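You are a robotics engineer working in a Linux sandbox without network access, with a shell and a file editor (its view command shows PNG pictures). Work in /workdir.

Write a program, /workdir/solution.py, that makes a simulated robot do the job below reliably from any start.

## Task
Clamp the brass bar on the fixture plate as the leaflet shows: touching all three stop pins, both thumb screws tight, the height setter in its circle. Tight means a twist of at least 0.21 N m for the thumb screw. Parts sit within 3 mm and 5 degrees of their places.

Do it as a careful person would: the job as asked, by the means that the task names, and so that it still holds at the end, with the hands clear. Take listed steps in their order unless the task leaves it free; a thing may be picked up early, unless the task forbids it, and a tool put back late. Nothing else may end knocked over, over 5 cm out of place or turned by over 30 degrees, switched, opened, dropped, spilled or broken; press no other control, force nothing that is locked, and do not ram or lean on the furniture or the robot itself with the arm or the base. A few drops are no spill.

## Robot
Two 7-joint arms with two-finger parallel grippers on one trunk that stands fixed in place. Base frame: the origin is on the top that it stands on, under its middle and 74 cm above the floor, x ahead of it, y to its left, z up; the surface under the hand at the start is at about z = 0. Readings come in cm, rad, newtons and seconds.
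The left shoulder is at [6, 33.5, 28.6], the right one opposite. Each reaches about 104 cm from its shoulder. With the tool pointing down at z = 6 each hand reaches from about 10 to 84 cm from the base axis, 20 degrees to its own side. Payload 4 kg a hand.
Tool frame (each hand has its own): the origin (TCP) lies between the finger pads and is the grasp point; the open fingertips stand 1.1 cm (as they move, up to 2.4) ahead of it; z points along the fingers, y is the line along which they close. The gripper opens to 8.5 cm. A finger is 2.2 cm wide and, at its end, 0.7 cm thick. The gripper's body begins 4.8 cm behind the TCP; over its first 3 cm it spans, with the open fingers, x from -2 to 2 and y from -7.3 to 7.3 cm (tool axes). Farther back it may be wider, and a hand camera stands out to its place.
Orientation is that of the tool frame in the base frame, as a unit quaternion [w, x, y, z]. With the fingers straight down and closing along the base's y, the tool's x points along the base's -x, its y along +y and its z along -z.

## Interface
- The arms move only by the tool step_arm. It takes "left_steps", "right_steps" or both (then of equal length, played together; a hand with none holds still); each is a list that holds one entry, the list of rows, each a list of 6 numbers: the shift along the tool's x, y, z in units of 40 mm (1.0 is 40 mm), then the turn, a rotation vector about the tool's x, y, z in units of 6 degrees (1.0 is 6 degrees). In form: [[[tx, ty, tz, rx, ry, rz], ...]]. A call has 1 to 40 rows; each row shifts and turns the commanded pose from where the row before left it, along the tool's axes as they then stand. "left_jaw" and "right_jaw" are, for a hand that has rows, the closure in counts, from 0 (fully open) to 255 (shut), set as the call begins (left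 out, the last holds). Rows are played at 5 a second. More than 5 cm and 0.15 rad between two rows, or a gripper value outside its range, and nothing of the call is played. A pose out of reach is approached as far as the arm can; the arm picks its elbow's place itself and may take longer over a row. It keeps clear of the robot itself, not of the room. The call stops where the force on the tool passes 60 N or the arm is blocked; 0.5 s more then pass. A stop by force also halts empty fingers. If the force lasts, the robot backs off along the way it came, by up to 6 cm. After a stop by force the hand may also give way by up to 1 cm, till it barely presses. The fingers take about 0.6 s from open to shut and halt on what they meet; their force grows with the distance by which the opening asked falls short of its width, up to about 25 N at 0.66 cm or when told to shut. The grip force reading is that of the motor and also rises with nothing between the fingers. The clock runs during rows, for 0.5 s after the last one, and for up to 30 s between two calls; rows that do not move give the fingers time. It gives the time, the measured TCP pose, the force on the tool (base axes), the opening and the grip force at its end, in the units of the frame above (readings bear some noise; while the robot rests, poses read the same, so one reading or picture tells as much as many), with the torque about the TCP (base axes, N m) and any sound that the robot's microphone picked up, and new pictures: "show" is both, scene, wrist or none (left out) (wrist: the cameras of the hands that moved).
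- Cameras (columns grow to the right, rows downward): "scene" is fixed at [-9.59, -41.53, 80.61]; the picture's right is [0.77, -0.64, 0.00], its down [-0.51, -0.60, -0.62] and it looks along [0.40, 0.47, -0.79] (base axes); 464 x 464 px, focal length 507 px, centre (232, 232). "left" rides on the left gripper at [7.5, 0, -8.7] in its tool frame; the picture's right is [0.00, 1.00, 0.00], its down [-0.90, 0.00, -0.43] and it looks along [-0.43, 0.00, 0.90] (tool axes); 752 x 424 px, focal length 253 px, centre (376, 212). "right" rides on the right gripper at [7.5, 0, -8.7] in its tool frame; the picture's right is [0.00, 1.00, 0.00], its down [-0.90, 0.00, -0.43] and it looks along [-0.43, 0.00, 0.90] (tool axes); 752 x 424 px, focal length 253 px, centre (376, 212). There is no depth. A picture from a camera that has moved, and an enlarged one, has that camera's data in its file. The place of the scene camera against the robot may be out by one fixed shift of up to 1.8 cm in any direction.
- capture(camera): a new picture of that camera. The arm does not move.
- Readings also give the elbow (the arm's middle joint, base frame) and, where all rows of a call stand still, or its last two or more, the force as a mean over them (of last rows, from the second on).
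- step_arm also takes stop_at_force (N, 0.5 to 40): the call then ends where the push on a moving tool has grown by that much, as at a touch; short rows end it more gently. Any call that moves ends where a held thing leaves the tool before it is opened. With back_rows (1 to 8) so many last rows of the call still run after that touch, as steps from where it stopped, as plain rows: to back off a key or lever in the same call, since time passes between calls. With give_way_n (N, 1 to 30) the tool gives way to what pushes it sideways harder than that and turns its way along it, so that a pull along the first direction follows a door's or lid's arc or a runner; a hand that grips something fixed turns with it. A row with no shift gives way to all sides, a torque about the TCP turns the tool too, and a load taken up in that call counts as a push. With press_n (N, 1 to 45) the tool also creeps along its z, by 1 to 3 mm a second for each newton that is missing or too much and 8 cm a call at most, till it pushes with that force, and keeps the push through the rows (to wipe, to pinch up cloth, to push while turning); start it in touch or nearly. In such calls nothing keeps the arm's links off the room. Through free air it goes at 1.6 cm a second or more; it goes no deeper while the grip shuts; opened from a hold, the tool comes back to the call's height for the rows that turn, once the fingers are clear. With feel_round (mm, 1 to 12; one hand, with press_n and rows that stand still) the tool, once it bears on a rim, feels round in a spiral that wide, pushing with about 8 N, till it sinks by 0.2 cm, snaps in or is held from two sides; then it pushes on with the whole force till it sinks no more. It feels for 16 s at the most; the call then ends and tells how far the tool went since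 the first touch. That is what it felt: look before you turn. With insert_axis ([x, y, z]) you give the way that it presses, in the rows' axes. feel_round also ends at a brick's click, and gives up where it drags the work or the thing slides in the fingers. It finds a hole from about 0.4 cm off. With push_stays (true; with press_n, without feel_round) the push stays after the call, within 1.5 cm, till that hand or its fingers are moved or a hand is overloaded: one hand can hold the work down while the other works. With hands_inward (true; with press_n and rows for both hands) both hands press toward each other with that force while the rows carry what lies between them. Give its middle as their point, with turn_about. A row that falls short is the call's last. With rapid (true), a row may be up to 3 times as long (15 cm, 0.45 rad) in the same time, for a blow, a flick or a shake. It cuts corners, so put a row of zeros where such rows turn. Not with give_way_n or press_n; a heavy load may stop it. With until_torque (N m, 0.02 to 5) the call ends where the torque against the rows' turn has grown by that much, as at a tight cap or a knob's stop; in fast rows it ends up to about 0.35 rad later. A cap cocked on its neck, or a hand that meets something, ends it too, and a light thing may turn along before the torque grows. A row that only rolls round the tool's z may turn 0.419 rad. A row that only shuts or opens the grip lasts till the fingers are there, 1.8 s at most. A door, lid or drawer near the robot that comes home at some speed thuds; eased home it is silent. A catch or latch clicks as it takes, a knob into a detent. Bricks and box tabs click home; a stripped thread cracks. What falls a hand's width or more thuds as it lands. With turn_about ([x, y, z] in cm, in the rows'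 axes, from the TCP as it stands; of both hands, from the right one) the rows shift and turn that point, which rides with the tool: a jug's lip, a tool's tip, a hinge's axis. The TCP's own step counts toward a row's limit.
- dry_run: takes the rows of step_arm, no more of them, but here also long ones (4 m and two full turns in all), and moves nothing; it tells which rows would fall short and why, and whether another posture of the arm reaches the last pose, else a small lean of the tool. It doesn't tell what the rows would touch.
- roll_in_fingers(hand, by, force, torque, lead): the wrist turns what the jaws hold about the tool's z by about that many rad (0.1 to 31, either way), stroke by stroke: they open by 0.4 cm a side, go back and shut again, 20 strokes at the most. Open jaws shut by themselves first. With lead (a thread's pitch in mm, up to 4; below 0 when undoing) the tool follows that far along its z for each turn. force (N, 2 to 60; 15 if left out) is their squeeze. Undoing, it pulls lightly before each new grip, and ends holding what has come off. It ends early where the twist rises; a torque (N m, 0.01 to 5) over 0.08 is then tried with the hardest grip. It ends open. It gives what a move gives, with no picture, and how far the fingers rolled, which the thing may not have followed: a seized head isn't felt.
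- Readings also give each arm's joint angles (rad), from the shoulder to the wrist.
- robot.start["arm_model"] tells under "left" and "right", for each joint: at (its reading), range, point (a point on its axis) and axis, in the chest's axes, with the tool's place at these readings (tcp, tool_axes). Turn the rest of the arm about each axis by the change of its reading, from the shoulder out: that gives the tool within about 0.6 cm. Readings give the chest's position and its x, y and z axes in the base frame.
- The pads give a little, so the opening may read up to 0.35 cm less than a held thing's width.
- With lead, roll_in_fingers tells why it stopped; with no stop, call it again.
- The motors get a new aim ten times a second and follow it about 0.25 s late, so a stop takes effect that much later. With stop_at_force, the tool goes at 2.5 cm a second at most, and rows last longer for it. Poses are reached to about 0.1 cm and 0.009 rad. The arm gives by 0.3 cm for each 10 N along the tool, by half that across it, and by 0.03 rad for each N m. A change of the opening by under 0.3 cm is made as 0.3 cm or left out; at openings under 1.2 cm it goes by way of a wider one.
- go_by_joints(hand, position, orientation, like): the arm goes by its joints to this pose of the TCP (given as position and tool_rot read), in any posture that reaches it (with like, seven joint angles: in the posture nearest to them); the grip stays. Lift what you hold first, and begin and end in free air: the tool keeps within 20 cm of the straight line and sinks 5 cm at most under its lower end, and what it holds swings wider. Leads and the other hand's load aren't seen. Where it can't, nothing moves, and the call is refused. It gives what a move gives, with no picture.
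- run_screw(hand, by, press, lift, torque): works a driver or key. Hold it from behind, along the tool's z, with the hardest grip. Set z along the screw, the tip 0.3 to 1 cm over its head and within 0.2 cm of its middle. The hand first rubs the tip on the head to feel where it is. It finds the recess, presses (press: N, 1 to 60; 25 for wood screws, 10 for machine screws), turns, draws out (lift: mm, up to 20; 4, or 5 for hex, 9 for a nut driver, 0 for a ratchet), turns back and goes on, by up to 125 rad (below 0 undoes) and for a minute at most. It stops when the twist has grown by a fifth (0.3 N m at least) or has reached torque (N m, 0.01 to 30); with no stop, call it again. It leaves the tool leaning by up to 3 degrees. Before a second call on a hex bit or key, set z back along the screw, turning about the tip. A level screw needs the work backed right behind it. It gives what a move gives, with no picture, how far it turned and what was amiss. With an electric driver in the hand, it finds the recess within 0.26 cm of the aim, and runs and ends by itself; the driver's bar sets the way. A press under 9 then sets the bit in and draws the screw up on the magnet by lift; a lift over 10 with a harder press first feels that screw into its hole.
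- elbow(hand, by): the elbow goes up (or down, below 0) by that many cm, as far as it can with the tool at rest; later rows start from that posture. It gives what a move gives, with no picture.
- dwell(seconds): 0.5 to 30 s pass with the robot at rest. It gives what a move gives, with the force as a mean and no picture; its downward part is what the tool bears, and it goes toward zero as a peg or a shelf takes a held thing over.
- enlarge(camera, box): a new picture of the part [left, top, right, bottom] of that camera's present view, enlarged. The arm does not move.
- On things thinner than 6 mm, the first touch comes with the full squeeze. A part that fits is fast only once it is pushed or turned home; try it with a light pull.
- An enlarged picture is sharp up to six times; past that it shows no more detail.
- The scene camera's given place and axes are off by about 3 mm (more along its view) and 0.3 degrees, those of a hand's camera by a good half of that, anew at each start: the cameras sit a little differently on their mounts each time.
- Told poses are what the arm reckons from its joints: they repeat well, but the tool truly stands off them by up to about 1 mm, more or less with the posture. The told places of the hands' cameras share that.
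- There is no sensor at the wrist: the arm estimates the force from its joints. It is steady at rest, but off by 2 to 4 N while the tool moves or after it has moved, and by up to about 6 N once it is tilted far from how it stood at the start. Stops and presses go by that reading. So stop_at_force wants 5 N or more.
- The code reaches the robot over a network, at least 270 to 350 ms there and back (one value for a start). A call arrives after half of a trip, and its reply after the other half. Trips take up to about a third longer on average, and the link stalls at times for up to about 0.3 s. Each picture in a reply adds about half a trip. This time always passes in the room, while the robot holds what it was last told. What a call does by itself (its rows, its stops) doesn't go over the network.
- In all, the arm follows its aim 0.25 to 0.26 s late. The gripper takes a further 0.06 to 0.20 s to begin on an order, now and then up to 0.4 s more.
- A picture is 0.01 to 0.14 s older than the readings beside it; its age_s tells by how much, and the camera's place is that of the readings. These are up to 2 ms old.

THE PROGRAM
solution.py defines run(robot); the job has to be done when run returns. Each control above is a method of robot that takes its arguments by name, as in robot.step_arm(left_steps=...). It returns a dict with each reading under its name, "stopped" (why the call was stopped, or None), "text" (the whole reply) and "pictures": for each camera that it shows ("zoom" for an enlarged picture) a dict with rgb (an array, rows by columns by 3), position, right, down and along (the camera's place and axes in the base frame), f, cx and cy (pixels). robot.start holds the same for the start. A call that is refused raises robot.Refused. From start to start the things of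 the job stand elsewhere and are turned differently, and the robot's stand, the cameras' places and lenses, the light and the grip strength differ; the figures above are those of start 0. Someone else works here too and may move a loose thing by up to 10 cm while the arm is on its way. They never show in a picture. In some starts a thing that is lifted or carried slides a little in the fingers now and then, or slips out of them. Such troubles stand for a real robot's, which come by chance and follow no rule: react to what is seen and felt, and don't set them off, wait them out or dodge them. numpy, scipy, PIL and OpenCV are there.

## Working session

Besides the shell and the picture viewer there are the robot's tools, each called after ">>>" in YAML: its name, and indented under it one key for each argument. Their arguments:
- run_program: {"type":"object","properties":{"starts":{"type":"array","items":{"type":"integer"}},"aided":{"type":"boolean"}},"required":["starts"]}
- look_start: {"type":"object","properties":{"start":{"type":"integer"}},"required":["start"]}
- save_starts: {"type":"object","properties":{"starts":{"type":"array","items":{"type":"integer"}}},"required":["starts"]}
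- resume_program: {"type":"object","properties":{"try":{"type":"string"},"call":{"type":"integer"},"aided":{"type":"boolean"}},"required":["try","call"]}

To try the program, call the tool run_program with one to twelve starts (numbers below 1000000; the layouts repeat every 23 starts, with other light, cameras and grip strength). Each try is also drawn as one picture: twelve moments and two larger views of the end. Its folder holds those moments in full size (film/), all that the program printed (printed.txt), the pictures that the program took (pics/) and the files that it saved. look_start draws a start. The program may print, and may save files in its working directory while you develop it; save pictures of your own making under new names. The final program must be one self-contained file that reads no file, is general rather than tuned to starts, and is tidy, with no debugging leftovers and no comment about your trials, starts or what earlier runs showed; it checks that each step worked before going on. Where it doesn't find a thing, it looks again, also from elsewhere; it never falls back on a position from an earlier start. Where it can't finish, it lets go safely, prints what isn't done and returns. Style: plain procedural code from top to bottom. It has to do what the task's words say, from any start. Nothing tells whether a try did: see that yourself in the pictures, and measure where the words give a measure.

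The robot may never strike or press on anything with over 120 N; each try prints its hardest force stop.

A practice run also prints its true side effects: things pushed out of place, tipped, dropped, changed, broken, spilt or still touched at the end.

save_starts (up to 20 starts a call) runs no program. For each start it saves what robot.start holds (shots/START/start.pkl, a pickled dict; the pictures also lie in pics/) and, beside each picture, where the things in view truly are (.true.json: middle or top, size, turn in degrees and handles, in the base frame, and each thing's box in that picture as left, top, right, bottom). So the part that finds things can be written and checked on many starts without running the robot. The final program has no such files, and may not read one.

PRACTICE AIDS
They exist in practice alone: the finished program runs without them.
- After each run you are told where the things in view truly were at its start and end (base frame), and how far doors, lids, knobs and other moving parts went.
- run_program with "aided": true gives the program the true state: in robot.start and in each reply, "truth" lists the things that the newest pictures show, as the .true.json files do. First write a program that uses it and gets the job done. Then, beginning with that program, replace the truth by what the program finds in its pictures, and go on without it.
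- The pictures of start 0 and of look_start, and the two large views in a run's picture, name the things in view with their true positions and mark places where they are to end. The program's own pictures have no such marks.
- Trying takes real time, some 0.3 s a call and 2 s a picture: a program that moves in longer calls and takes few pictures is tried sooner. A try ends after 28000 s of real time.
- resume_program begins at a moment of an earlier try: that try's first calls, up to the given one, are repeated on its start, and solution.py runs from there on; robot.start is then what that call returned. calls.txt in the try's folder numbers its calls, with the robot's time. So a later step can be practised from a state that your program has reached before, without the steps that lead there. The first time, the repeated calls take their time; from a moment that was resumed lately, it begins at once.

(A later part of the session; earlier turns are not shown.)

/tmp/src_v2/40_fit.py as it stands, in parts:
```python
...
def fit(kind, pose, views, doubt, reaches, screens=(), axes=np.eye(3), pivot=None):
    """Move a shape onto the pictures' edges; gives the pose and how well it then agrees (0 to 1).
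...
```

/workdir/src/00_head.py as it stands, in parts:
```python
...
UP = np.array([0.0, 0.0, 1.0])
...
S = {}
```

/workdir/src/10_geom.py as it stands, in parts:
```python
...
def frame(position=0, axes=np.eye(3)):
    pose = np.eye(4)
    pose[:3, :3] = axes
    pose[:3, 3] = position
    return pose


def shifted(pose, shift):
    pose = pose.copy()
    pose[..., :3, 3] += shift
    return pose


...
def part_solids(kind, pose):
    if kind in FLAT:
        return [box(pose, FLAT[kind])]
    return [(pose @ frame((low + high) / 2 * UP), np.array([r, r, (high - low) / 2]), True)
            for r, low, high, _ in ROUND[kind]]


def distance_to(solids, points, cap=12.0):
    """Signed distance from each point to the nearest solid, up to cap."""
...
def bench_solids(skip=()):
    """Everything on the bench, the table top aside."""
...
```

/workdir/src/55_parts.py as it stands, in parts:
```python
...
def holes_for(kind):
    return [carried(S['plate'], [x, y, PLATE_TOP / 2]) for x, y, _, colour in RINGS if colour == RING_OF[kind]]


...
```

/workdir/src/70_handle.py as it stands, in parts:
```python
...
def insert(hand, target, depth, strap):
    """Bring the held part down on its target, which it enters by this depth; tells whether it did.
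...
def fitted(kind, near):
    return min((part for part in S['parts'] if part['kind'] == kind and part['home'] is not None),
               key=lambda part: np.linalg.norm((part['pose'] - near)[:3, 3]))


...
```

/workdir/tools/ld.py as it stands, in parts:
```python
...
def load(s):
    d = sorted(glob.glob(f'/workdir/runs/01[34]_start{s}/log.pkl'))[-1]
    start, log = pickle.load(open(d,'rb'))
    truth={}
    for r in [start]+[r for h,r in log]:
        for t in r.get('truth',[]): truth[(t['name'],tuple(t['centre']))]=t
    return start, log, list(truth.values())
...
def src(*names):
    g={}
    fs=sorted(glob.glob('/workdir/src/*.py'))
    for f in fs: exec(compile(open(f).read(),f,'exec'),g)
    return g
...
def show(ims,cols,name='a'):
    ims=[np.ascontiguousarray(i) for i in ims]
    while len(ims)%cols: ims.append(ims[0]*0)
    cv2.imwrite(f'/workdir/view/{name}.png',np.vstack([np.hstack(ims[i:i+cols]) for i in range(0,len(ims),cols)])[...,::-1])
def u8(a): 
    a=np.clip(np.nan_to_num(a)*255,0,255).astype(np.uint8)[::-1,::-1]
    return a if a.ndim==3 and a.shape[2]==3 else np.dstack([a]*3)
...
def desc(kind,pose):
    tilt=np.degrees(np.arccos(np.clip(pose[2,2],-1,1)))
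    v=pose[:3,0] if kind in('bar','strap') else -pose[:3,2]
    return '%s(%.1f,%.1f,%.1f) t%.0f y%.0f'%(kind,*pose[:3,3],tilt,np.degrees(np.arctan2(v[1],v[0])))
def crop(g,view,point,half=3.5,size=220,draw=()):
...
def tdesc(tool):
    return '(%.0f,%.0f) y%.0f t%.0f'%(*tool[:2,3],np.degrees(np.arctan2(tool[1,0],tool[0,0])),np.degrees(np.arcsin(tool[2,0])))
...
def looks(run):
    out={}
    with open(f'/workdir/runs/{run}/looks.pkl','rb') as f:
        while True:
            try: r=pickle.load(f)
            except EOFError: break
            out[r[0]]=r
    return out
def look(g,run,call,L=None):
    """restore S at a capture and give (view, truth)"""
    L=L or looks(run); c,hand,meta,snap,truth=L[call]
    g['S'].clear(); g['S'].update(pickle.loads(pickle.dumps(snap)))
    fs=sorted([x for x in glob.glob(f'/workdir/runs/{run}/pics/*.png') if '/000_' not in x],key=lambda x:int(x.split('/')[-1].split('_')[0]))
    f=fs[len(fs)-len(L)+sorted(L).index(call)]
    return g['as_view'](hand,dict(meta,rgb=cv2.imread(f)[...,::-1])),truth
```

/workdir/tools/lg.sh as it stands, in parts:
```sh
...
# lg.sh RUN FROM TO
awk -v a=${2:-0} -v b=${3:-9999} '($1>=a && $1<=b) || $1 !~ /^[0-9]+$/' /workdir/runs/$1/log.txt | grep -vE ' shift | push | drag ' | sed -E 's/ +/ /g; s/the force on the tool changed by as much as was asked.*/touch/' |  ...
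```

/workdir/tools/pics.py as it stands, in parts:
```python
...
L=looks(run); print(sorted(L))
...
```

```bash
cd /workdir; ls shots | head -50; python3 -c "
import pickle,glob,numpy as np
from scipy.spatial.transform import Rotation as R
for f in sorted(glob.glob('shots/*/start.pkl'))[:8]:
    s=pickle.load(open(f,'rb'))
    for h in ('left','right'):
        p=s['pictures'][h]; w,x,y,z=s[h+'_tool_rot']; M=R.from_quat([x,y,z,w]).as_matrix()
        print(f,h,np.round((np.array(p['position'])-s[h+'_position'])@M,2),np.round(np.array(p['along'])@M,4),p['f'],p['cx'],p['cy'])
"
```

```text
0
1
10
11
12
13
14
15
16
17
18
19
2
20
21
22
23
24
3
4
46
5
6
7
8
9
shots/0/start.pkl left [ 7.49  0.03 -8.7 ] [-4.308e-01 -8.000e-04  9.024e-01] 252.9 376.0 212.0
shots/0/start.pkl right [ 7.54  0.11 -8.7 ] [-0.4302 -0.0019  0.9027] 252.9 376.0 212.0
shots/1/start.pkl left [ 7.49  0.03 -8.72] [-0.4301  0.      0.9028] 252.9 376.0 212.0
shots/1/start.pkl right [ 7.6   0.08 -8.72] [-4.305e-01 -6.000e-04  9.026e-01] 252.9 376.0 212.0
shots/10/start.pkl left [ 7.51 -0.03 -8.7 ] [-0.4296 -0.0014  0.903 ] 252.9 376.0 212.0
shots/10/start.pkl right [ 7.44 -0.05 -8.7 ] [-4.293e-01 -2.000e-04  9.032e-01] 252.9 376.0 212.0
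shots/11/start.pkl left [ 7.47  0.04 -8.72] [-4.295e-01  1.000e-04  9.030e-01] 252.9 376.0 212.0
shots/11/start.pkl right [ 7.58  0.01 -8.73] [-4.290e-01  6.000e-04  9.033e-01] 252.9 376.0 212.0
shots/12/start.pkl left [ 7.49 -0.05 -8.73] [-4.307e-01 -5.000e-04  9.026e-01] 252.9 376.0 212.0
shots/12/start.pkl right [ 7.44  0.06 -8.72] [-4.318e-01 -4.000e-04  9.019e-01] 252.9 376.0 212.0
shots/13/start.pkl left [ 7.52 -0.01 -8.73] [-4.307e-01  2.000e-04  9.025e-01] 252.9 376.0 212.0
shots/13/start.pkl right [ 7.53 -0.06 -8.7 ] [-4.304e-01  2.000e-04  9.026e-01] 252.9 376.0 212.0
shots/14/start.pkl left [ 7.55 -0.04 -8.72] [-0.4306  0.001   0.9026] 252.9 376.0 212.0
shots/14/start.pkl right [ 7.47 -0.09 -8.72] [-4.307e-01  1.000e-04  9.025e-01] 252.9 376.0 212.0
shots/15/start.pkl left [ 7.48 -0.02 -8.74] [-4.316e-01  3.000e-04  9.021e-01] 252.9 376.0 212.0
shots/15/start.pkl right [ 7.41  0.07 -8.71] [-4.314e-01 -4.000e-04  9.022e-01] 252.9 376.0 212.0
```

```bash
cd /workdir; awk '/step screw/{f=1} f' runs/027_start55/log.txt | grep -v ' shift ' | sed -E 's/the force on the tool changed by as much as was asked.*/touch/' | cut -c1-250 | head -90; grep "tries screw" runs/027_start55/log.txt | head -1 | cut -c1-400
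```

```text
 363  781.9 step screw
 363  781.9 avoided left (4.75,-13.88,2.49 t120 y3)
 369  798.7 inspect screw (21.89,-53.37,1.55 t90 y-44) 2 [[(21.71,-53.57,1.55 t90 y-46) 0.11] [(21.72,-53.56,1.55 t90 y-45) 0.11] [(21.71,-53.57,1.55 t90 y-46) 0.11]] TRUE [21.7, -53.6, 1.6] t90 y-46
 369  798.7 move screw right (20.27,-52.10,2.92 t165 y-46) (35.00,-4.34,2.92 t165 y-90) False False
 372  809.4 grip True 3.12 [-0.08 0.06 -0.01]
 376  823.5 lower 0.01 [0.60 -0.20 2.00] 3.08
 385  842.8 inspect screw (35.00,-6.40,1.55 t90 y-90) 2 [[(35.26,-6.53,1.55 t90 y-92) 0.09] [(35.31,-6.53,1.55 t90 y-91) 0.15]] TRUE [35.3, -6.5, 1.6] t90 y-1
 385  842.8 move screw right (35.37,-2.56,2.49 t120 y-91) (21.05,-17.74,8.95 t150 y90) True False
 388  851.7 grip True 3.08 [-0.05 0.01 0.04]
 390  854.0 REFUSED go_by_joints it found no way there; nothing moved
 392  864.9 watch left (38.03,-14.44,26.20 t157 y30) 7.02
 396  872.5 aim screw 2 [-0.09 -0.05 0.14] [0.09 0.40 -0.12] 0.37 (21.04,-18.90,11.38 t0 y-90) TRUE [21.1, -18.7, 11.5] t0 y95
 399  875.4 aim screw 2 [0.02 -0.00 -0.02] [-0.09 0.09 0.05] 0.35 (20.93,-18.74,9.20 t0 y-90) TRUE [21.0, -18.6, 9.3] t0 y95
 402  882.6 lower -0.10 [0.40 2.80 -0.70] 3.08
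 405  887.7 lower -0.03 [-0.10 4.70 0.10] 3.08
 408  890.9 seated screw [-0.10 -0.04 -0.00] 0.00 0.12 TRUE [21.0, -18.6, 5.0] t0 y96
 408  890.9 step screw
 408  890.9 avoided left (4.75,-13.88,2.49 t120 y3)
 413  905.0 inspect screw (8.72,-13.67,1.55 t90 y3) 1 [[(8.73,-13.48,1.55 t90 y5) 0.18] [(8.73,-13.48,1.55 t90 y5) 0.18]] TRUE [8.6, -13.6, 1.6] t90 y5
 413  905.0 move screw left (6.67,-13.66,2.92 t165 y5) (35.24,-3.76,2.92 t165 y45) False False
 416  913.9 grip True 3.12 [-0.12 0.01 -0.04]
 420  924.3 lower -0.05 [-0.80 0.40 0.70] 3.12
 429  942.6 inspect screw (36.70,-2.30,1.55 t90 y45) 2 [[(36.89,-2.40,1.55 t90 y45) 0.10] [(36.89,-2.40,1.55 t90 y45) 0.12] [(36.89,-2.40,1.55 t90 y45) 0.10]] TRUE [36.8, -2.5, 1.6] t90 y-45
 429  942.6 move screw left (34.48,-4.77,2.87 t140 y45) (21.70,-2.33,8.35 t130 y60) True False
 432  953.4 grip True 3.08 [-0.02 -0.01 -0.04]
 433  953.4   stopped step_arm stopped in row 7 (left hand): the held thing left the tool; the commanded pose is now the measured one
 433  955.4 forget screw (36.89,-2.40,1.55 t90 y45)
 433  955.4 look round [34.44 -4.78 0.00]
 437  964.3 tries screw [[(21.17,-18.60,4.98 t0 y0) 0.35] [(21.03,-3.34,4.98 t0 y0) 0.08]]
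 443  981.2 inspect screw (21.03,-3.34,4.98 t0 y0) 2 [[(21.06,-3.07,4.98 t0 y0) 0] [(20.92,-3.12,5.05 t180 y180) 0.00] [(19.58,-2.37,5.05 t180 y180) 0.00]] TRUE [32.4, -5.5, 3.1] t180 y-175
 443  981.2 forget screw (21.03,-3.34,4.98 t0 y0)
 443  981.2 look round [21.03 -3.34 0.00]
 447  990.8 tries screw [[(16.38,-8.53,3.13 t76 y-104) 0.05] [(16.37,-11.57,3.13 t76 y-105) 0.05] [(21.15,-18.54,4.98 t0 y0) 0.28]]
 447  990.8 avoided left (21.03,-3.34,9.19 t180 y-30)
 453 1011.8 inspect screw (16.38,-8.53,3.13 t76 y-104) 2 [[(16.41,-8.46,3.13 t76 y-106) 0.01] [(16.41,-8.35,3.13 t76 y-108) 0.01] [(16.27,-9.49,3.55 t90 y-108) 0.01]] TRUE [21.0, -18.6, 5.0] t0 y96
 453 1011.8 forget screw (16.38,-8.53,3.13 t76 y-104)
 453 1011.8 look round [16.38 -8.53 0.00]
 457 1021.6 tries screw [[(21.08,-18.52,4.98 t0 y0) 0.27]]
 457 1021.6 avoided left (16.14,-9.49,4.67 t180 y76)
 457 1021.6 look again screw 1
 488 1118.8 tries screw [[(21.12,-18.59,4.98 t0 y0) 0.30]]
 488 1118.8 look again screw 2
 520 1223.0 tries screw [[(21.14,-18.53,4.98 t0 y0) 0.24]]
 520 1223.0 look again screw 3
 552 1329.3 tries screw [[(22.29,-19.73,3.55 t90 y-114) 0.06] [(21.12,-18.58,4.98 t0 y0) 0.26]]
cpu 114
  32   92.4 tries screw [[(21.89,-53.37,1.55 t90 y-44) 0.22] [(8.72,-13.67,1.55 t90 y3) 0.12]]
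```

```bash
cd /workdir; cat > /tmp/u1.py <<'E'
import sys; sys.path.insert(0,'tools')
from ld import *
g=src(); g['note']=lambda *a:None; S=g['S']
run='027_start55'; L=looks(run); print([ (c,L[c][1]) for c in sorted(L) if 430<c<490])
views=[look(g,run,c,L)[0] for c in (435,437)]
P=np.array([32.4,-5.5,3.05])
pose=g['frame'](P,g['turn']([0,np.pi,0]))
show([crop(g,v,P,6,400) for v in views]+[crop(g,v,P,6,400,[('screw',pose)]) for v in views],2)
grid=g['map_grid']((16,-22),(52,13),.25)
print(g['round_candidates']('screw',views,grid))
sc=g['bench_solids']()
p,a=g['fit']('screw',pose,views,(1,1,1e-3,1e-4,1e-4,1e-4),(.5,.3,.2,.12),sc); print(desc('screw',p),a,g['overlap']('screw',p,views,sc))
p,s=g['identify']('screw',P*[1,1,0]+[0,0,1.5],views,sc); print(desc('screw',p),s)
E
python3 /tmp/u1.py
```

```text
[(435, 'left'), (437, 'left'), (440, 'left'), (442, 'left'), (445, 'left'), (447, 'left'), (450, 'left'), (452, 'left'), (455, 'left'), (457, 'left'), (460, 'left'), (462, 'left'), (464, 'left'), (466, 'left'), (468, 'left'), (470, 'left'), (472, 'left'), (476, 'right'), (478, 'right'), (480, 'right'), (482, 'right'), (484, 'right'), (486, 'right'), (488, 'right')]
[(array([ 18.25, -20.  ,   3.7 ]), 0.0), (array([17.25, -5.  ,  3.7 ]), 0.0), (array([17.25, -0.75,  3.7 ]), 0.0), (array([ 17.25, -16.75,   3.7 ]), 0.0), (array([ 21.05559409, -18.67134897,   7.37548469]), 0.0), (array([21.04516606, -3.47135255,  7.37542242]), 0.0)]
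screw(32.4,-5.4,3.0) t180 y-18 0.5195766808570464 0.524447365476899
screw(32.4,-5.4,3.0) t180 y-17 0.15146731953665463
```

View /workdir/view/a.png

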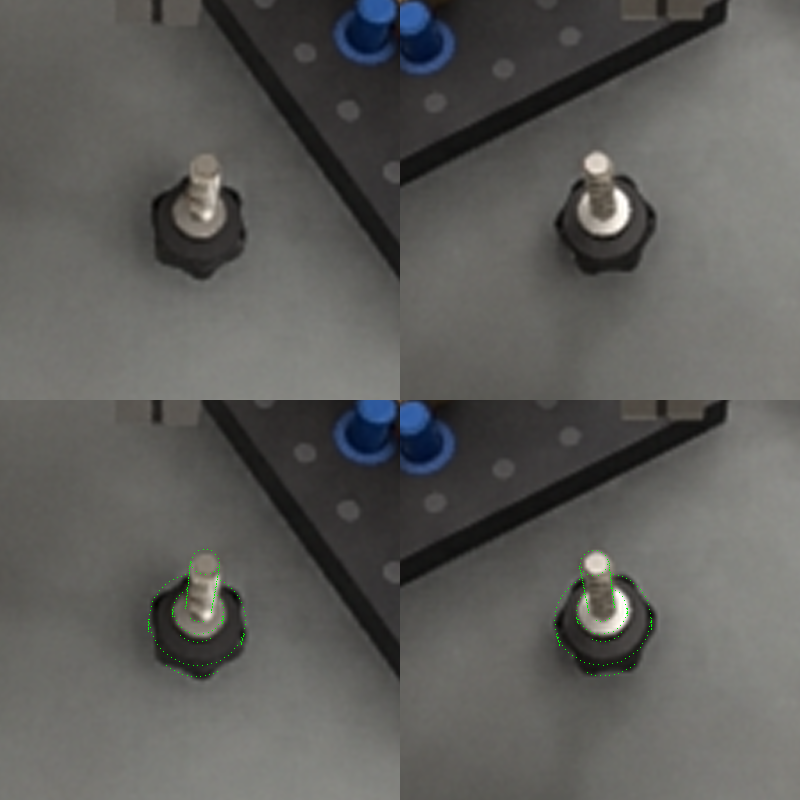

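```bash
cd /workdir; cat >> /tmp/u1.py <<'E'
ims=[]
for h in (1.0,1.5,3.7):
    layer=g['overhead'](views,grid,h,g['dark_patches'])[0][...,0]
    off=np.linalg.norm(g['map_grid']((-2,-2),(2.01,2.01),.25),axis=2); k=np.exp(-(off/1.55/.7)**2); b=cv2.filter2D(layer,-1,k/k.sum())
    print(h,[(grid[c].tolist(),round(float(b[c]),2)) for c in g['peaks'](b,3.1,.04,9)])
    ims+= [cv2.resize(u8(layer),None,fx=2.5,fy=2.5)]
show(ims,3)
E
python3 /tmp/u1.py | tail -3; cat /tmp/t4.py
```

```text
1.0 [([16.0, -22.0], 0.97), ([21.5, -4.75], 0.76), ([21.25, -20.5], 0.73), ([23.25, -16.75], 0.71), ([21.25, -1.5], 0.69), ([23.5, -11.0], 0.66), ([27.25, -17.25], 0.6), ([16.0, 1.0], 0.57), ([27.5, -14.0], 0.53)]
1.5 [([17.0, -22.0], 0.81), ([21.75, -4.75], 0.76), ([16.0, 0.0], 0.76), ([16.0, -4.25], 0.76), ([22.25, -17.75], 0.73), ([21.75, -1.5], 0.69), ([23.75, -11.0], 0.65), ([22.0, -21.0], 0.62), ([16.0, -18.75], 0.61)]
3.7 [([18.25, -20.0], 0.92), ([17.25, -5.0], 0.83), ([17.25, -0.75], 0.83), ([17.25, -16.75], 0.77), ([23.5, -4.5], 0.74), ([23.75, -17.0], 0.72), ([23.0, -1.25], 0.67), ([25.25, -10.5], 0.63), ([16.0, -8.25], 0.6)]
import sys,time; sys.path.insert(0,'/workdir/tools')
from ld import *
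g=src(); globals().update(g)
for s in map(int,sys.argv[1:]):
    views,truth=setup(g,s); T=tparts(truth); S['doubted']=[]
    g['note']=lambda *a:None
    measure_room(views); ok=find_fixtures(views); t0=time.time()
    good=[];bad=[]
    def dbg(w,kind,tries):
        for pose,sc in tries:
            t=min([t for t in T if t['kind']==kind],key=lambda t:np.linalg.norm(pose[:3,3]-t['centre'])); e=np.linalg.norm(pose[:3,3]-t['centre'])
            (good if e<(1.5 if kind!='strap' else 4) else bad).append((sc,kind,t['centre']))
    g['note']=dbg
    find_parts(views,(-100,-100),(100,100))
    msg=[]
    for t in T:
        c=[p for p in S['parts'] if p['kind']==t['kind']]
        p=min(c,key=lambda p:np.linalg.norm(p['pose'][:3,3]-t['centre'])) if c else None
        e=np.linalg.norm(p['pose'][:3,3]-t['centre']) if p else 99
        tl=np.degrees(np.arccos(np.clip(p['pose'][2,2],-1,1))) if p else 0
        if t['kind']=='pin' and tl>170: tl=0
        if e>0.45 or abs(tl-t['tilt'])>(20 if t['kind']!='screw' else 5): msg.append('%s%s t%d e%.1f got t%.0f'%(t['kind'],t['centre'],t['tilt'],e,tl))
    print(s,'%.0fs'%(time.time()-t0),' '.join('%s %02.0f/%02.0f'%(k[:3],100*min(max([x[0] for x in good if x[2]==t['centre']],default=0) for t in T if t['kind']==k),100*max([x[0] for x in bad if x[1]==k],default=0)) for k in WANTED),msg or '',flush=True)
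```

View /workdir/view/a.png

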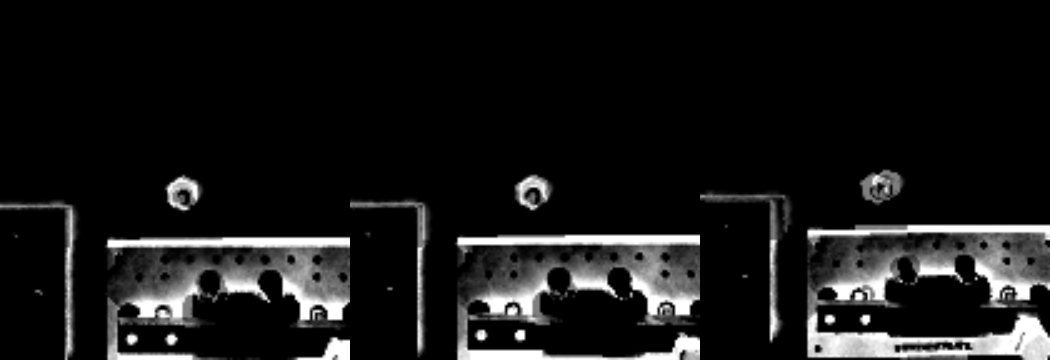

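```bash
cd /workdir; grep -v ' shift ' runs/027_start56/log.txt | awk '$2>880' | sed -E 's/the force on the tool changed by as much as was asked.*/touch/' | grep -vE ' grip True| lower ' | cut -c1-220 | head -90
```

```text
 385  880.3 inspect screw (13.30,1.30,1.55 t90 y-135) 2 [[(13.20,1.44,1.55 t90 y-134) 0.11] [(13.16,1.51,1.55 t90 y-135) 0.15]] TRUE [13.2, 1.5, 1.6] t90 y135
 385  880.3 move screw right (15.77,4.09,2.71 t130 y-135) (30.91,2.68,8.71 t140 y90) True False
 390  900.3 watch left (9.38,17.78,18.73 t157 y-150) 7.51
 391  900.3 aim screw 1 [0.05 0.02 -0.03] [-0.15 1.02 0.13] 0.41 (30.95,1.60,11.49 t1 y-90) TRUE [30.9, 1.6, 11.5] t0 y85
 393  903.7 aim screw 1 [-0.00 -0.00 0.00] [-0.04 -0.13 0.03] 0.40 (30.88,1.82,9.24 t0 y-90) TRUE [30.9, 1.8, 9.3] t1 y85
 396  906.5   stopped step_arm stopped in row 3 (right hand): touch
 398  909.2 aim screw 1 [0.01 0.01 -0.01] [-0.02 0.28 0.02] 0.38 (30.92,1.90,9.27 t0 y-90) TRUE [30.9, 1.8, 9.3] t1 y85
 401  911.9   stopped step_arm stopped in row 3 (right hand): touch
 403  914.7 aim screw 1 [-0.01 -0.00 0.00] [-0.06 -0.19 0.05] 0.39 (30.98,1.71,9.20 t0 y-90) TRUE [31.0, 1.7, 9.2] t1 y85
 406  917.4   stopped step_arm stopped in row 3 (right hand): touch
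 407  918.9   stopped step_arm stopped in row 3 (right hand): it sank and bears again, or is held from two sides; the commanded pose is now t
 407  925.4 feel [0.04 -0.34 -2.27]
 412  930.9 seated screw [0.11 0.11 -0.00] 0.00 0.22 TRUE [31.0, 1.4, 5.0] t0 y78
 412  930.9 step screw
 419  945.2 inspect screw (39.72,-3.40,1.55 t90 y-123) 2 [[(39.83,-3.40,1.55 t90 y-123) 0.18] [(39.83,-3.40,1.55 t90 y-123) 0.18]] TRUE [39.8, -3.4, 1.6] t90 y-124
 419  945.2 move screw right (41.12,-1.37,2.72 t180 y57) (15.00,3.00,2.72 t180 y45) False False
 435  990.0 inspect screw (13.30,1.30,1.55 t90 y-135) 2 [[(13.13,1.56,1.55 t90 y-134) 0.11] [(13.07,1.64,1.55 t90 y-135) 0.14]] TRUE [13.1, 1.6, 1.6] t90 y135
 435  990.0 move screw right (15.67,4.23,2.71 t130 y-135) (31.52,15.70,8.71 t140 y-60) True False
 440 1013.7 watch left (41.40,41.62,18.73 t157 y0) 8.04
 443 1016.3 aim screw 2 [0.12 0.01 -0.07] [-0.30 -0.49 0.26] 0.35 (31.01,16.58,11.53 t0 y120) TRUE [30.9, 16.7, 11.5] t1 y-73
 446 1019.2 aim screw 2 [0.26 -0.00 -0.27] [-0.33 5.39 0.27] 0.34 (31.34,16.31,9.35 t5 y120) TRUE [31.1, 16.8, 9.3] t1 y-73
 449 1023.0   stopped step_arm stopped in row 3 (right hand): touch
 452 1025.7 aim screw 2 [-0.25 -0.01 0.33] [0.43 -5.73 -0.34] 0.35 (31.04,16.91,9.31 t5 y121) TRUE [30.9, 17.0, 9.3] t5 y-72
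 458 1033.9   stopped step_arm stopped in row 8 (right hand): touch
 461 1039.8 seated screw [0.14 -0.18 -0.00] 0.00 0.18 TRUE [31.0, 16.6, 5.0] t0 y-73
 465 1047.8 seated screw [-0.04 -0.03 -0.00] 0.00 0.11 TRUE [31.0, 16.6, 5.0] t0 y-73
 466 1047.8 seated screw [0.10 -0.05 0.00] 0.00 0.18 TRUE [31.0, 16.6, 5.0] t0 y-73
 474 1056.4 gaps [-0.052, -0.047, -0.055]
 479 1125.1 twist 13 0.20 13.00 (30.95,1.40,8.97 t180 y-25)
 480 1125.1   stopped roll_in_fingers the twist at the wrist rose to the torque asked for
 480 1193.8 twist 13 0.20 12.39 (31.00,1.37,8.86 t179 y36)
 486 1264.7 twist 13 0.20 13.00 (31.07,16.65,9.02 t180 y35)
 487 1264.7   stopped roll_in_fingers the twist at the wrist rose to the torque asked for
 487 1333.2 twist 13 0.20 12.39 (31.00,16.58,8.84 t180 y33)
 493 1343.6   stopped roll_in_fingers the twist at the wrist rose to the torque asked for
 493 1358.2 twist 0.60 0.54 0.40 (30.96,1.40,8.62 t180 y-28)
 494 1358.2   stopped roll_in_fingers the twist at the wrist rose to the torque asked for
 494 1370.2 twist 0.40 0.27 0.02 (30.97,1.40,8.62 t180 y-29)
 500 1380.3   stopped roll_in_fingers the twist at the wrist rose to the torque asked for
 500 1394.9 twist 0.60 0.54 0.16 (30.94,16.61,8.62 t180 y-26)
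 501 1394.9   stopped roll_in_fingers the twist at the wrist rose to the torque asked for
 501 1406.8 twist 0.40 0.27 0.02 (30.98,16.59,8.63 t180 y-27)
 510 1417.0 gaps [-0.238, -0.294, 0.189]
 515 1438.0 twist -3 0.81 -3.00 (30.96,1.45,8.69 t180 y112)
 521 1474.8 twist -3 0.81 -3.00 (30.96,16.62,8.64 t180 y157)
 530 1485.3 gaps [-0.017, -0.029, 0.004]
 535 1493.5   stopped roll_in_fingers the twist at the wrist rose to the torque asked for
 535 1510.5 twist 13 0.20 2.08 (31.00,1.38,8.58 t180 y61)
 541 1520.5   stopped roll_in_fingers the twist at the wrist rose to the torque asked for
 541 1536.9 twist 13 0.20 1.73 (31.03,16.58,8.62 t180 y3)
 547 1562.4 twist 0.60 0.54 0.59 (30.97,1.37,8.59 t180 y-6)
 548 1562.4   stopped roll_in_fingers the twist at the wrist rose to the torque asked for
 548 1574.3 twist 0.40 0.27 0.00 (30.98,1.39,8.60 t180 y-7)
 554 1584.9   stopped roll_in_fingers the twist at the wrist rose to the torque asked for
 554 1599.6 twist 0.60 0.54 0.40 (31.01,16.59,8.64 t180 y4)
 555 1599.6   stopped roll_in_fingers the twist at the wrist rose to the torque asked for
 555 1611.5 twist 0.40 0.27 0.00 (31.01,16.59,8.65 t180 y3)
 564 1621.9 gaps [-0.296, -0.332, 0.072]
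 569 1642.7 twist -3 0.81 -3.00 (30.85,1.40,8.68 t180 y172)
 575 1675.7 twist -3 0.81 -3.00 (31.02,16.68,8.64 t180 y-113)
 584 1686.7 gaps [-0.005, -0.012, 0.039]
 589 1695.7   stopped roll_in_fingers the twist at the wrist rose to the torque asked for
 589 1712.0 twist 13 0.20 2.13 (31.01,1.36,8.60 t180 y121)
 595 1722.8   stopped roll_in_fingers the twist at the wrist rose to the torque asked for
 595 1739.8 twist 13 0.20 2.04 (30.99,16.57,8.58 t180 y55)
 601 1757.6 twist 0.60 0.54 0.59 (31.05,1.40,8.61 t180 y11)
 602 1757.6   stopped roll_in_fingers the twist at the wrist rose to the torque asked for
 602 1769.6 twist 0.40 0.27 0.00 (31.09,1.42,8.64 t180 y10)
 608 1779.7   stopped roll_in_fingers the twist at the wrist rose to the torque asked for
 608 1794.6 twist 0.60 0.54 0.40 (31.11,16.51,8.61 t180 y-29)
 609 1794.6   stopped roll_in_fingers the twist at the wrist rose to the torque asked for
 609 1806.2 twist 0.40 0.27 0.02 (31.10,16.51,8.62 t180 y-30)
 618 1816.3 gaps [-0.203, -0.229, 0.025]
 618 1816.3 step setter
 622 1822.8 inspect setter (29.73,-16.67,1.00 t0 y-0) 1 [[(29.88,-16.80,1.00 t0 y-0) 0.31] [(29.88,-16.80,1.00 t0 y-0) 0.27]] TRUE [29.8, -16.7, 1.0] t0 y126
 622 1822.8 move setter right (29.88,-16.80,3.20 t180 y-30) (30.93,9.11,7.45 t180 y-60) True False
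 629 1837.0 aim setter 1 [-0.14 0.01 -0.00] [0.03 -0.89 0.00] 0.42 (30.86,9.19,11.66 t1 y120) TRUE [30.9, 9.2, 11.7] t0 y95
 631 1840.8 aim setter 1 [-0.03 -0.01 -0.01] [-0.12 -3.05 -0.00] 0.39 (31.07,8.97,5.96 t3 y120) TRUE [31.1, 9.0, 6.0] t1 y95
 636 1847.5 seated setter [-0.20 0.12 0.00] 0.00 0.28 TRUE [30.8, 9.2, 5.2] t0 y95
 639 1850.4 inspect setter (30.72,9.24,5.24 t0 y120) 1 [[(30.90,9.06,5.24 t0 y120) 0.31] [(30.89,9.08,5.20 t0 y-0) 0.31]] TRUE [30.8, 9.2, 5.2] t0 y95
 639 1850.4 move setter right (30.90,9.06,7.45 t180 y-60) (30.93,9.11,7.45 t180 y-60) True False
 645 1860.7 aim setter 1 [-0.09 0.01 -0.00] [0.05 1.05 -0.00] 0.47 (30.86,9.14,11.81 t1 y120) TRUE [30.9, 9.2, 11.8] t0 y95
 647 1864.4 aim setter 1 [-0.00 -0.00 -0.01] [-0.01 -4.11 -0.00] 0.40 (30.91,9.37,5.92 t5 y120) TRUE [30.9, 9.4, 5.8] t2 y95
 652 1871.8 seated setter [-0.02 0.18 0.00] 0.00 0.29 TRUE [31.0, 9.2, 5.2] t0 y95
```

```bash
cd /workdir; awk '$1>=466 && $1<=620' runs/027_start56/log.txt | grep -E "shift|gaps" | cut -c1-150; cat tools/pics.py; cat > /tmp/u2.py <<'E'
import sys; sys.path.insert(0,'tools')
from ld import *
g=src(); g['note']=lambda *a:None; S=g['S']
run='027_start56'; L=looks(run); print([ (c,L[c][1]) for c in sorted(L) if 466<c<620])
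ims=[]
for c in (470,472,474,506,508,510):
    v,t=look(g,run,c,L); ims.append(cv2.resize(v['rgb'],None,fx=.6,fy=.6,interpolation=cv2.INTER_AREA)); print(c,v['hand'],tdesc(v['tool']),[(x['name'],x['centre'],x['yaw']) for x in t if 'plate' in x['name'] or 'bar' in x['name']])
show(ims,3)
E
python3 /tmp/u2.py
```

```text
 466 1047.8 shift plate [0.20 -0.09 0.00] 0.00 0.33
 474 1056.4 shift plate [0.22 -0.14 0.00] 0.00 0.47
 474 1056.4 gaps [-0.052, -0.047, -0.055]
 477 1060.1 shift strap [0.11 -0.15 0.00] 0.70 0.35
 484 1199.2 shift strap [0.01 -0.04 0.00] 2.20 0.31
 491 1338.9 shift strap [0.11 -0.14 0.00] 0.20 0.35
 498 1375.5 shift strap [0.10 -0.06 0.00] 0.10 0.36
 510 1417.0 shift plate [-0.02 -0.01 0.00] 0.00 0.16
 510 1417.0 gaps [-0.238, -0.294, 0.189]
 513 1420.8 shift strap [0.05 -0.17 -0.00] 0.10 0.32
 519 1444.2 shift strap [0.02 -0.02 0.00] 0.40 0.38
 530 1485.3 shift plate [-0.06 0.03 0.00] 0.00 0.56
 530 1485.3 gaps [-0.017, -0.029, 0.004]
 533 1488.8 shift strap [-0.07 -0.13 0.00] 0.10 0.30
 539 1515.8 shift strap [0.03 -0.03 0.00] 0.30 0.34
 545 1542.5 shift strap [0.13 -0.10 0.00] 0.10 0.34
 552 1580.2 shift strap [0.08 -0.02 0.00] 0.10 0.37
 564 1621.9 shift plate [-0.02 -0.07 -0.00] 0.00 0.18
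 564 1621.9 gaps [-0.296, -0.332, 0.072]
 567 1625.5 shift strap [0.11 -0.13 0.00] 0.10 0.34
 573 1649.0 shift strap [-0.11 -0.11 0.00] 0.40 0.36
 584 1686.7 shift plate [-0.11 -0.16 0.00] 0.00 0.48
 584 1686.7 gaps [-0.005, -0.012, 0.039]
 587 1691.0 shift strap [-0.03 -0.19 0.00] 0.30 0.33
 593 1718.1 shift strap [-0.06 0.02 0.00] 0.20 0.34
 599 1745.7 shift strap [0.10 -0.06 0.00] 0.40 0.35
 606 1774.9 shift strap [0.10 -0.07 0.00] 0.60 0.37
 618 1816.3 shift plate [0.02 0.04 -0.00] 0.00 0.15
 618 1816.3 gaps [-0.203, -0.229, 0.025]
import sys; sys.path.insert(0,'/workdir/tools')
from ld import *
g=src(); g['note']=lambda *a:None; globals().update(g)
run=sys.argv[1]
L=looks(run); print(sorted(L))
ims=[]
for c in (map(int,sys.argv[2:]) if len(sys.argv)>2 else sorted(L)):
    v,t=look(g,run,c,L); ims.append(cv2.resize(v['rgb'][::-1,::-1],(564,318),interpolation=cv2.INTER_AREA))
    cv2.putText(ims[-1],str(c),(5,20),0,.7,(255,0,0),2)
show(ims,3)
[(470, 'right'), (472, 'right'), (474, 'right'), (477, 'right'), (484, 'right'), (491, 'right'), (498, 'right'), (506, 'right'), (508, 'right'), (510, 'right'), (513, 'right'), (519, 'right'), (526, 'right'), (528, 'right'), (530, 'right'), (533, 'right'), (539, 'right'), (545, 'right'), (552, 'right'), (560, 'right'), (562, 'right'), (564, 'right'), (567, 'right'), (573, 'right'), (580, 'right'), (582, 'right'), (584, 'right'), (587, 'right'), (593, 'right'), (599, 'right'), (606, 'right'), (614, 'right'), (616, 'right'), (618, 'right')]
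470 right (26,12) y-0 t-0 [('brass bar', [31.1, 9.1, 3.6], -90.0)]
472 right (26,6) y-0 t-0 [('brass bar', [31.1, 9.1, 3.6], -90.0)]
474 right (22,14) y-0 t0 [('brass bar', [31.1, 9.1, 3.6], -90.0)]
506 right (27,15) y-30 t-0 [('brass bar', [31.1, 9.1, 3.6], -90.0)]
508 right (27,10) y-30 t-0 [('brass bar', [31.1, 9.1, 3.6], -90.0)]
510 right (23,18) y-30 t0 [('brass bar', [31.1, 9.1, 3.6], -90.0)]
```

View /workdir/view/a.png

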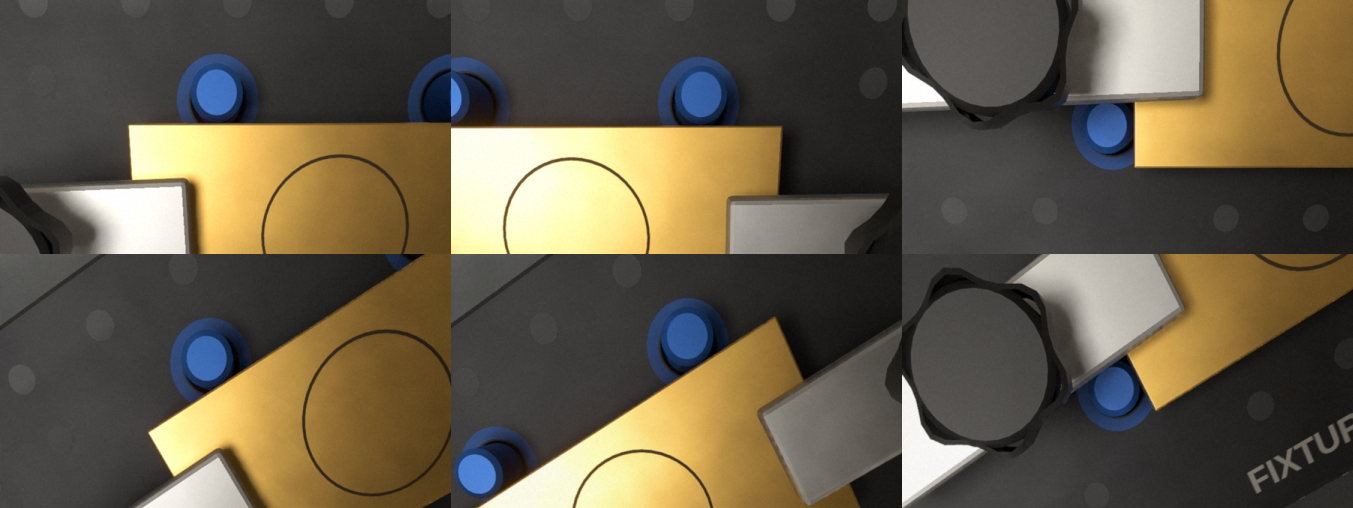

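```bash
cd /workdir; cat > /tmp/u3.py <<'E'
import sys; sys.path.insert(0,'tools')
from ld import *
import itertools,time
g=src(); g['note']=lambda *a:None; globals().update(g)
def best_fit(kind,pose,views,doubt,reaches,screens):
    return max((fit(kind,shifted(pose,[x,y,0]),views,doubt,reaches,screens) for x in (-.22,0,.22) for y in (-.22,0,.22)),key=lambda i:i[1])
for run in sys.argv[1:]:
    L=looks(run); cs=sorted(L)
    for line in open(f'runs/{run}/log.txt'):
        if ' gaps ' not in line: continue
        c=int(line.split()[0]); calls=[x for x in cs if x<=c][-3:]
        views=[look(g,run,x,L)[0] for x in calls]
        bar=fitted('bar',S['plate']); out=[]
        for hole,v in zip(holes_for('pin'),views):
            pin=fitted('pin',frame(hole))
            p,a=best_fit('pin',pin['pose'],[v],(.3,.3,1e-3,1e-4,1e-4,1e-4),(.25,.18,.12,.08,.06),bench_solids([pin]))
            b,ab=fit('bar',shifted(bar['pose'],(p-pin['pose'])[:3,3]),[v],(.2,.2,1e-3,1e-4,1e-4,.02),(.3,.2,.12,.08,.06),bench_solids([bar]))
            out.append('%+.3f(%.2f %.2f)'%(distance_to(part_solids('bar',b),(p[:3,3]*[1,1,0]+3.6*UP)[None])[0]-.6,a,ab))
        print(run[-2:],c,line.split('gaps')[1].strip(),' '.join(out),flush=True)
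E
time python3 /tmp/u3.py 027_start{48,49,50,51,53,54,55,56,57,58,59,61}
```

```text
48 226 [-0.053, -0.093, -0.053] -0.080(0.48 0.71) -0.111(0.48 0.82) -0.063(0.43 0.66)
48 355 [-0.084, -0.009, -0.041] +0.020(0.39 0.51) -0.087(0.47 0.52) -0.046(0.46 0.47)
48 391 [-0.044, -0.009, -0.019] -0.043(0.42 0.50) -0.074(0.47 0.48) -0.057(0.46 0.69)
49 246 [-0.068, -0.007, -0.074] -0.068(0.47 0.40) -0.075(0.46 0.61) -0.059(0.46 0.25)
49 403 [-0.05, 0.005, -0.024] +0.038(0.45 0.45) -0.039(0.43 0.48) -0.064(0.40 0.37)
49 439 [-0.038, -0.01, -0.066] -0.010(0.46 0.47) +0.013(0.51 0.46) +0.006(0.39 0.68)
50 240 [-0.076, -0.082, -0.039] -0.079(0.45 0.69) -0.092(0.44 0.80) -0.067(0.48 0.62)
50 381 [-0.052, -0.069, -0.065] -0.109(0.35 0.80) -0.083(0.45 0.79) -0.031(0.41 0.82)
50 417 [-0.023, -0.055, -0.036] -0.082(0.33 0.81) -0.063(0.44 0.78) -0.041(0.42 0.83)
51 280 [-0.05, -0.063, -0.056] -0.079(0.41 0.43) -0.083(0.44 0.61) -0.080(0.42 0.35)
51 420 [-0.059, -0.043, -0.002] -0.074(0.45 0.59) -0.084(0.50 0.63) -0.100(0.46 0.40)
51 456 [-0.046, -0.025, -0.015] -0.058(0.45 0.59) -0.044(0.47 0.63) -0.001(0.49 0.77)
53 277 [-0.047, -0.029, -0.063] -0.094(0.47 0.84) -0.052(0.47 0.84) -0.077(0.46 0.69)
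53 410 [-0.022, -0.064, -0.043] +0.030(0.48 0.63) -0.044(0.45 0.73) -0.058(0.47 0.60)
53 446 [-0.019, -0.06, -0.032] -0.076(0.40 0.83) -0.070(0.41 0.85) -0.095(0.41 0.81)
54 272 [-0.07, -0.047, -0.067] -0.088(0.41 0.61) -0.114(0.48 0.67) -0.103(0.41 0.62)
54 438 [-0.099, -0.051, -0.054] -0.078(0.43 0.39) -0.076(0.50 0.51) -0.061(0.39 0.45)
54 474 [-0.074, -0.056, 0.008] -0.100(0.42 0.61) -0.103(0.50 0.61) -0.004(0.43 0.66)
55 309 [-0.091, -0.078, -0.067] -0.058(0.35 0.84) -0.069(0.39 0.82) -0.164(0.35 0.73)
56 324 [-0.09, -0.085, -0.032] -0.045(0.40 0.64) -0.068(0.44 0.77) -0.059(0.50 0.63)
56 474 [-0.052, -0.047, -0.055] -0.044(0.43 0.66) -0.042(0.42 0.61) -0.015(0.37 0.70)
56 510 [-0.238, -0.294, 0.189] -0.050(0.43 0.70) -0.056(0.43 0.58) -0.039(0.52 0.76)
56 530 [-0.017, -0.029, 0.004] -0.005(0.47 0.59) -0.040(0.48 0.70) -0.071(0.45 0.74)
56 564 [-0.296, -0.332, 0.072] -0.058(0.42 0.65) -0.050(0.45 0.62) +0.001(0.52 0.75)
56 584 [-0.005, -0.012, 0.039] -0.068(0.48 0.60) -0.019(0.48 0.60) -0.030(0.33 0.67)
56 618 [-0.203, -0.229, 0.025] -0.060(0.45 0.70) -0.045(0.46 0.58) -0.010(0.55 0.76)
57 281 [-0.05, -0.042, -0.1] -0.070(0.42 0.49) -0.011(0.45 0.74) -0.063(0.43 0.58)
57 396 [-0.065, -0.055, -0.092] -0.076(0.44 0.40) -0.070(0.46 0.45) +0.010(0.43 0.47)
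57 432 [-0.084, -0.042, -0.075] -0.057(0.46 0.46) -0.040(0.48 0.51) +0.026(0.45 0.39)
58 244 [-0.067, -0.065, -0.049] -0.082(0.41 0.83) -0.119(0.47 0.78) -0.071(0.41 0.51)
58 394 [0.011, -0.047, -0.053] -0.091(0.43 0.45) +0.038(0.58 0.58) -0.049(0.44 0.57)
58 430 [-0.044, 0.005, -0.064] +0.009(0.44 0.46) +0.005(0.52 0.50) -0.027(0.35 0.70)
59 278 [-0.086, -0.036, -0.075] -0.058(0.45 0.37) -0.052(0.51 0.56) -0.066(0.44 0.30)
59 507 [-0.086, -0.062, -0.06] +0.033(0.35 0.78) +0.050(0.34 0.81) -0.039(0.30 0.81)
59 543 [0.009, 0.01, -0.379] +0.007(0.47 0.58) -0.069(0.46 0.59) -0.053(0.38 0.73)
61 222 [-0.081, -0.082, -0.078] -0.081(0.39 0.82) -0.075(0.44 0.80) -0.058(0.34 0.77)
61 371 [-0.059, -0.061, -0.044] -0.052(0.43 0.39) -0.054(0.50 0.64) -0.042(0.44 0.49)
61 407 [-0.062, -0.041, -0.055] -0.073(0.40 0.68) -0.063(0.44 0.69) -0.069(0.52 0.72)
real	0m6.013s
user	0m6.056s
sys	0m0.116s
```

```bash
cd /workdir; cat > /tmp/u4.py <<'E'
import sys; sys.path.insert(0,'tools')
from ld import *
g=src(); g['note']=lambda *a:None; globals().update(g)
ims=[]
for run,c in (('027_start49',246),('027_start49',439),('027_start58',430),('027_start57',432)):
    L=looks(run); cs=sorted(L); calls=[x for x in cs if x<=c][-3:]
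    views=[look(g,run,x,L)[0] for x in calls]
    for hole,v in zip(holes_for('pin'),views): ims.append(crop(g,v,hole+2.1*UP,1.2,300))
show([ims[i*3+j] for j in range(3) for i in range(4)],4)
E
python3 /tmp/u4.py
```

```text
(no output)
```

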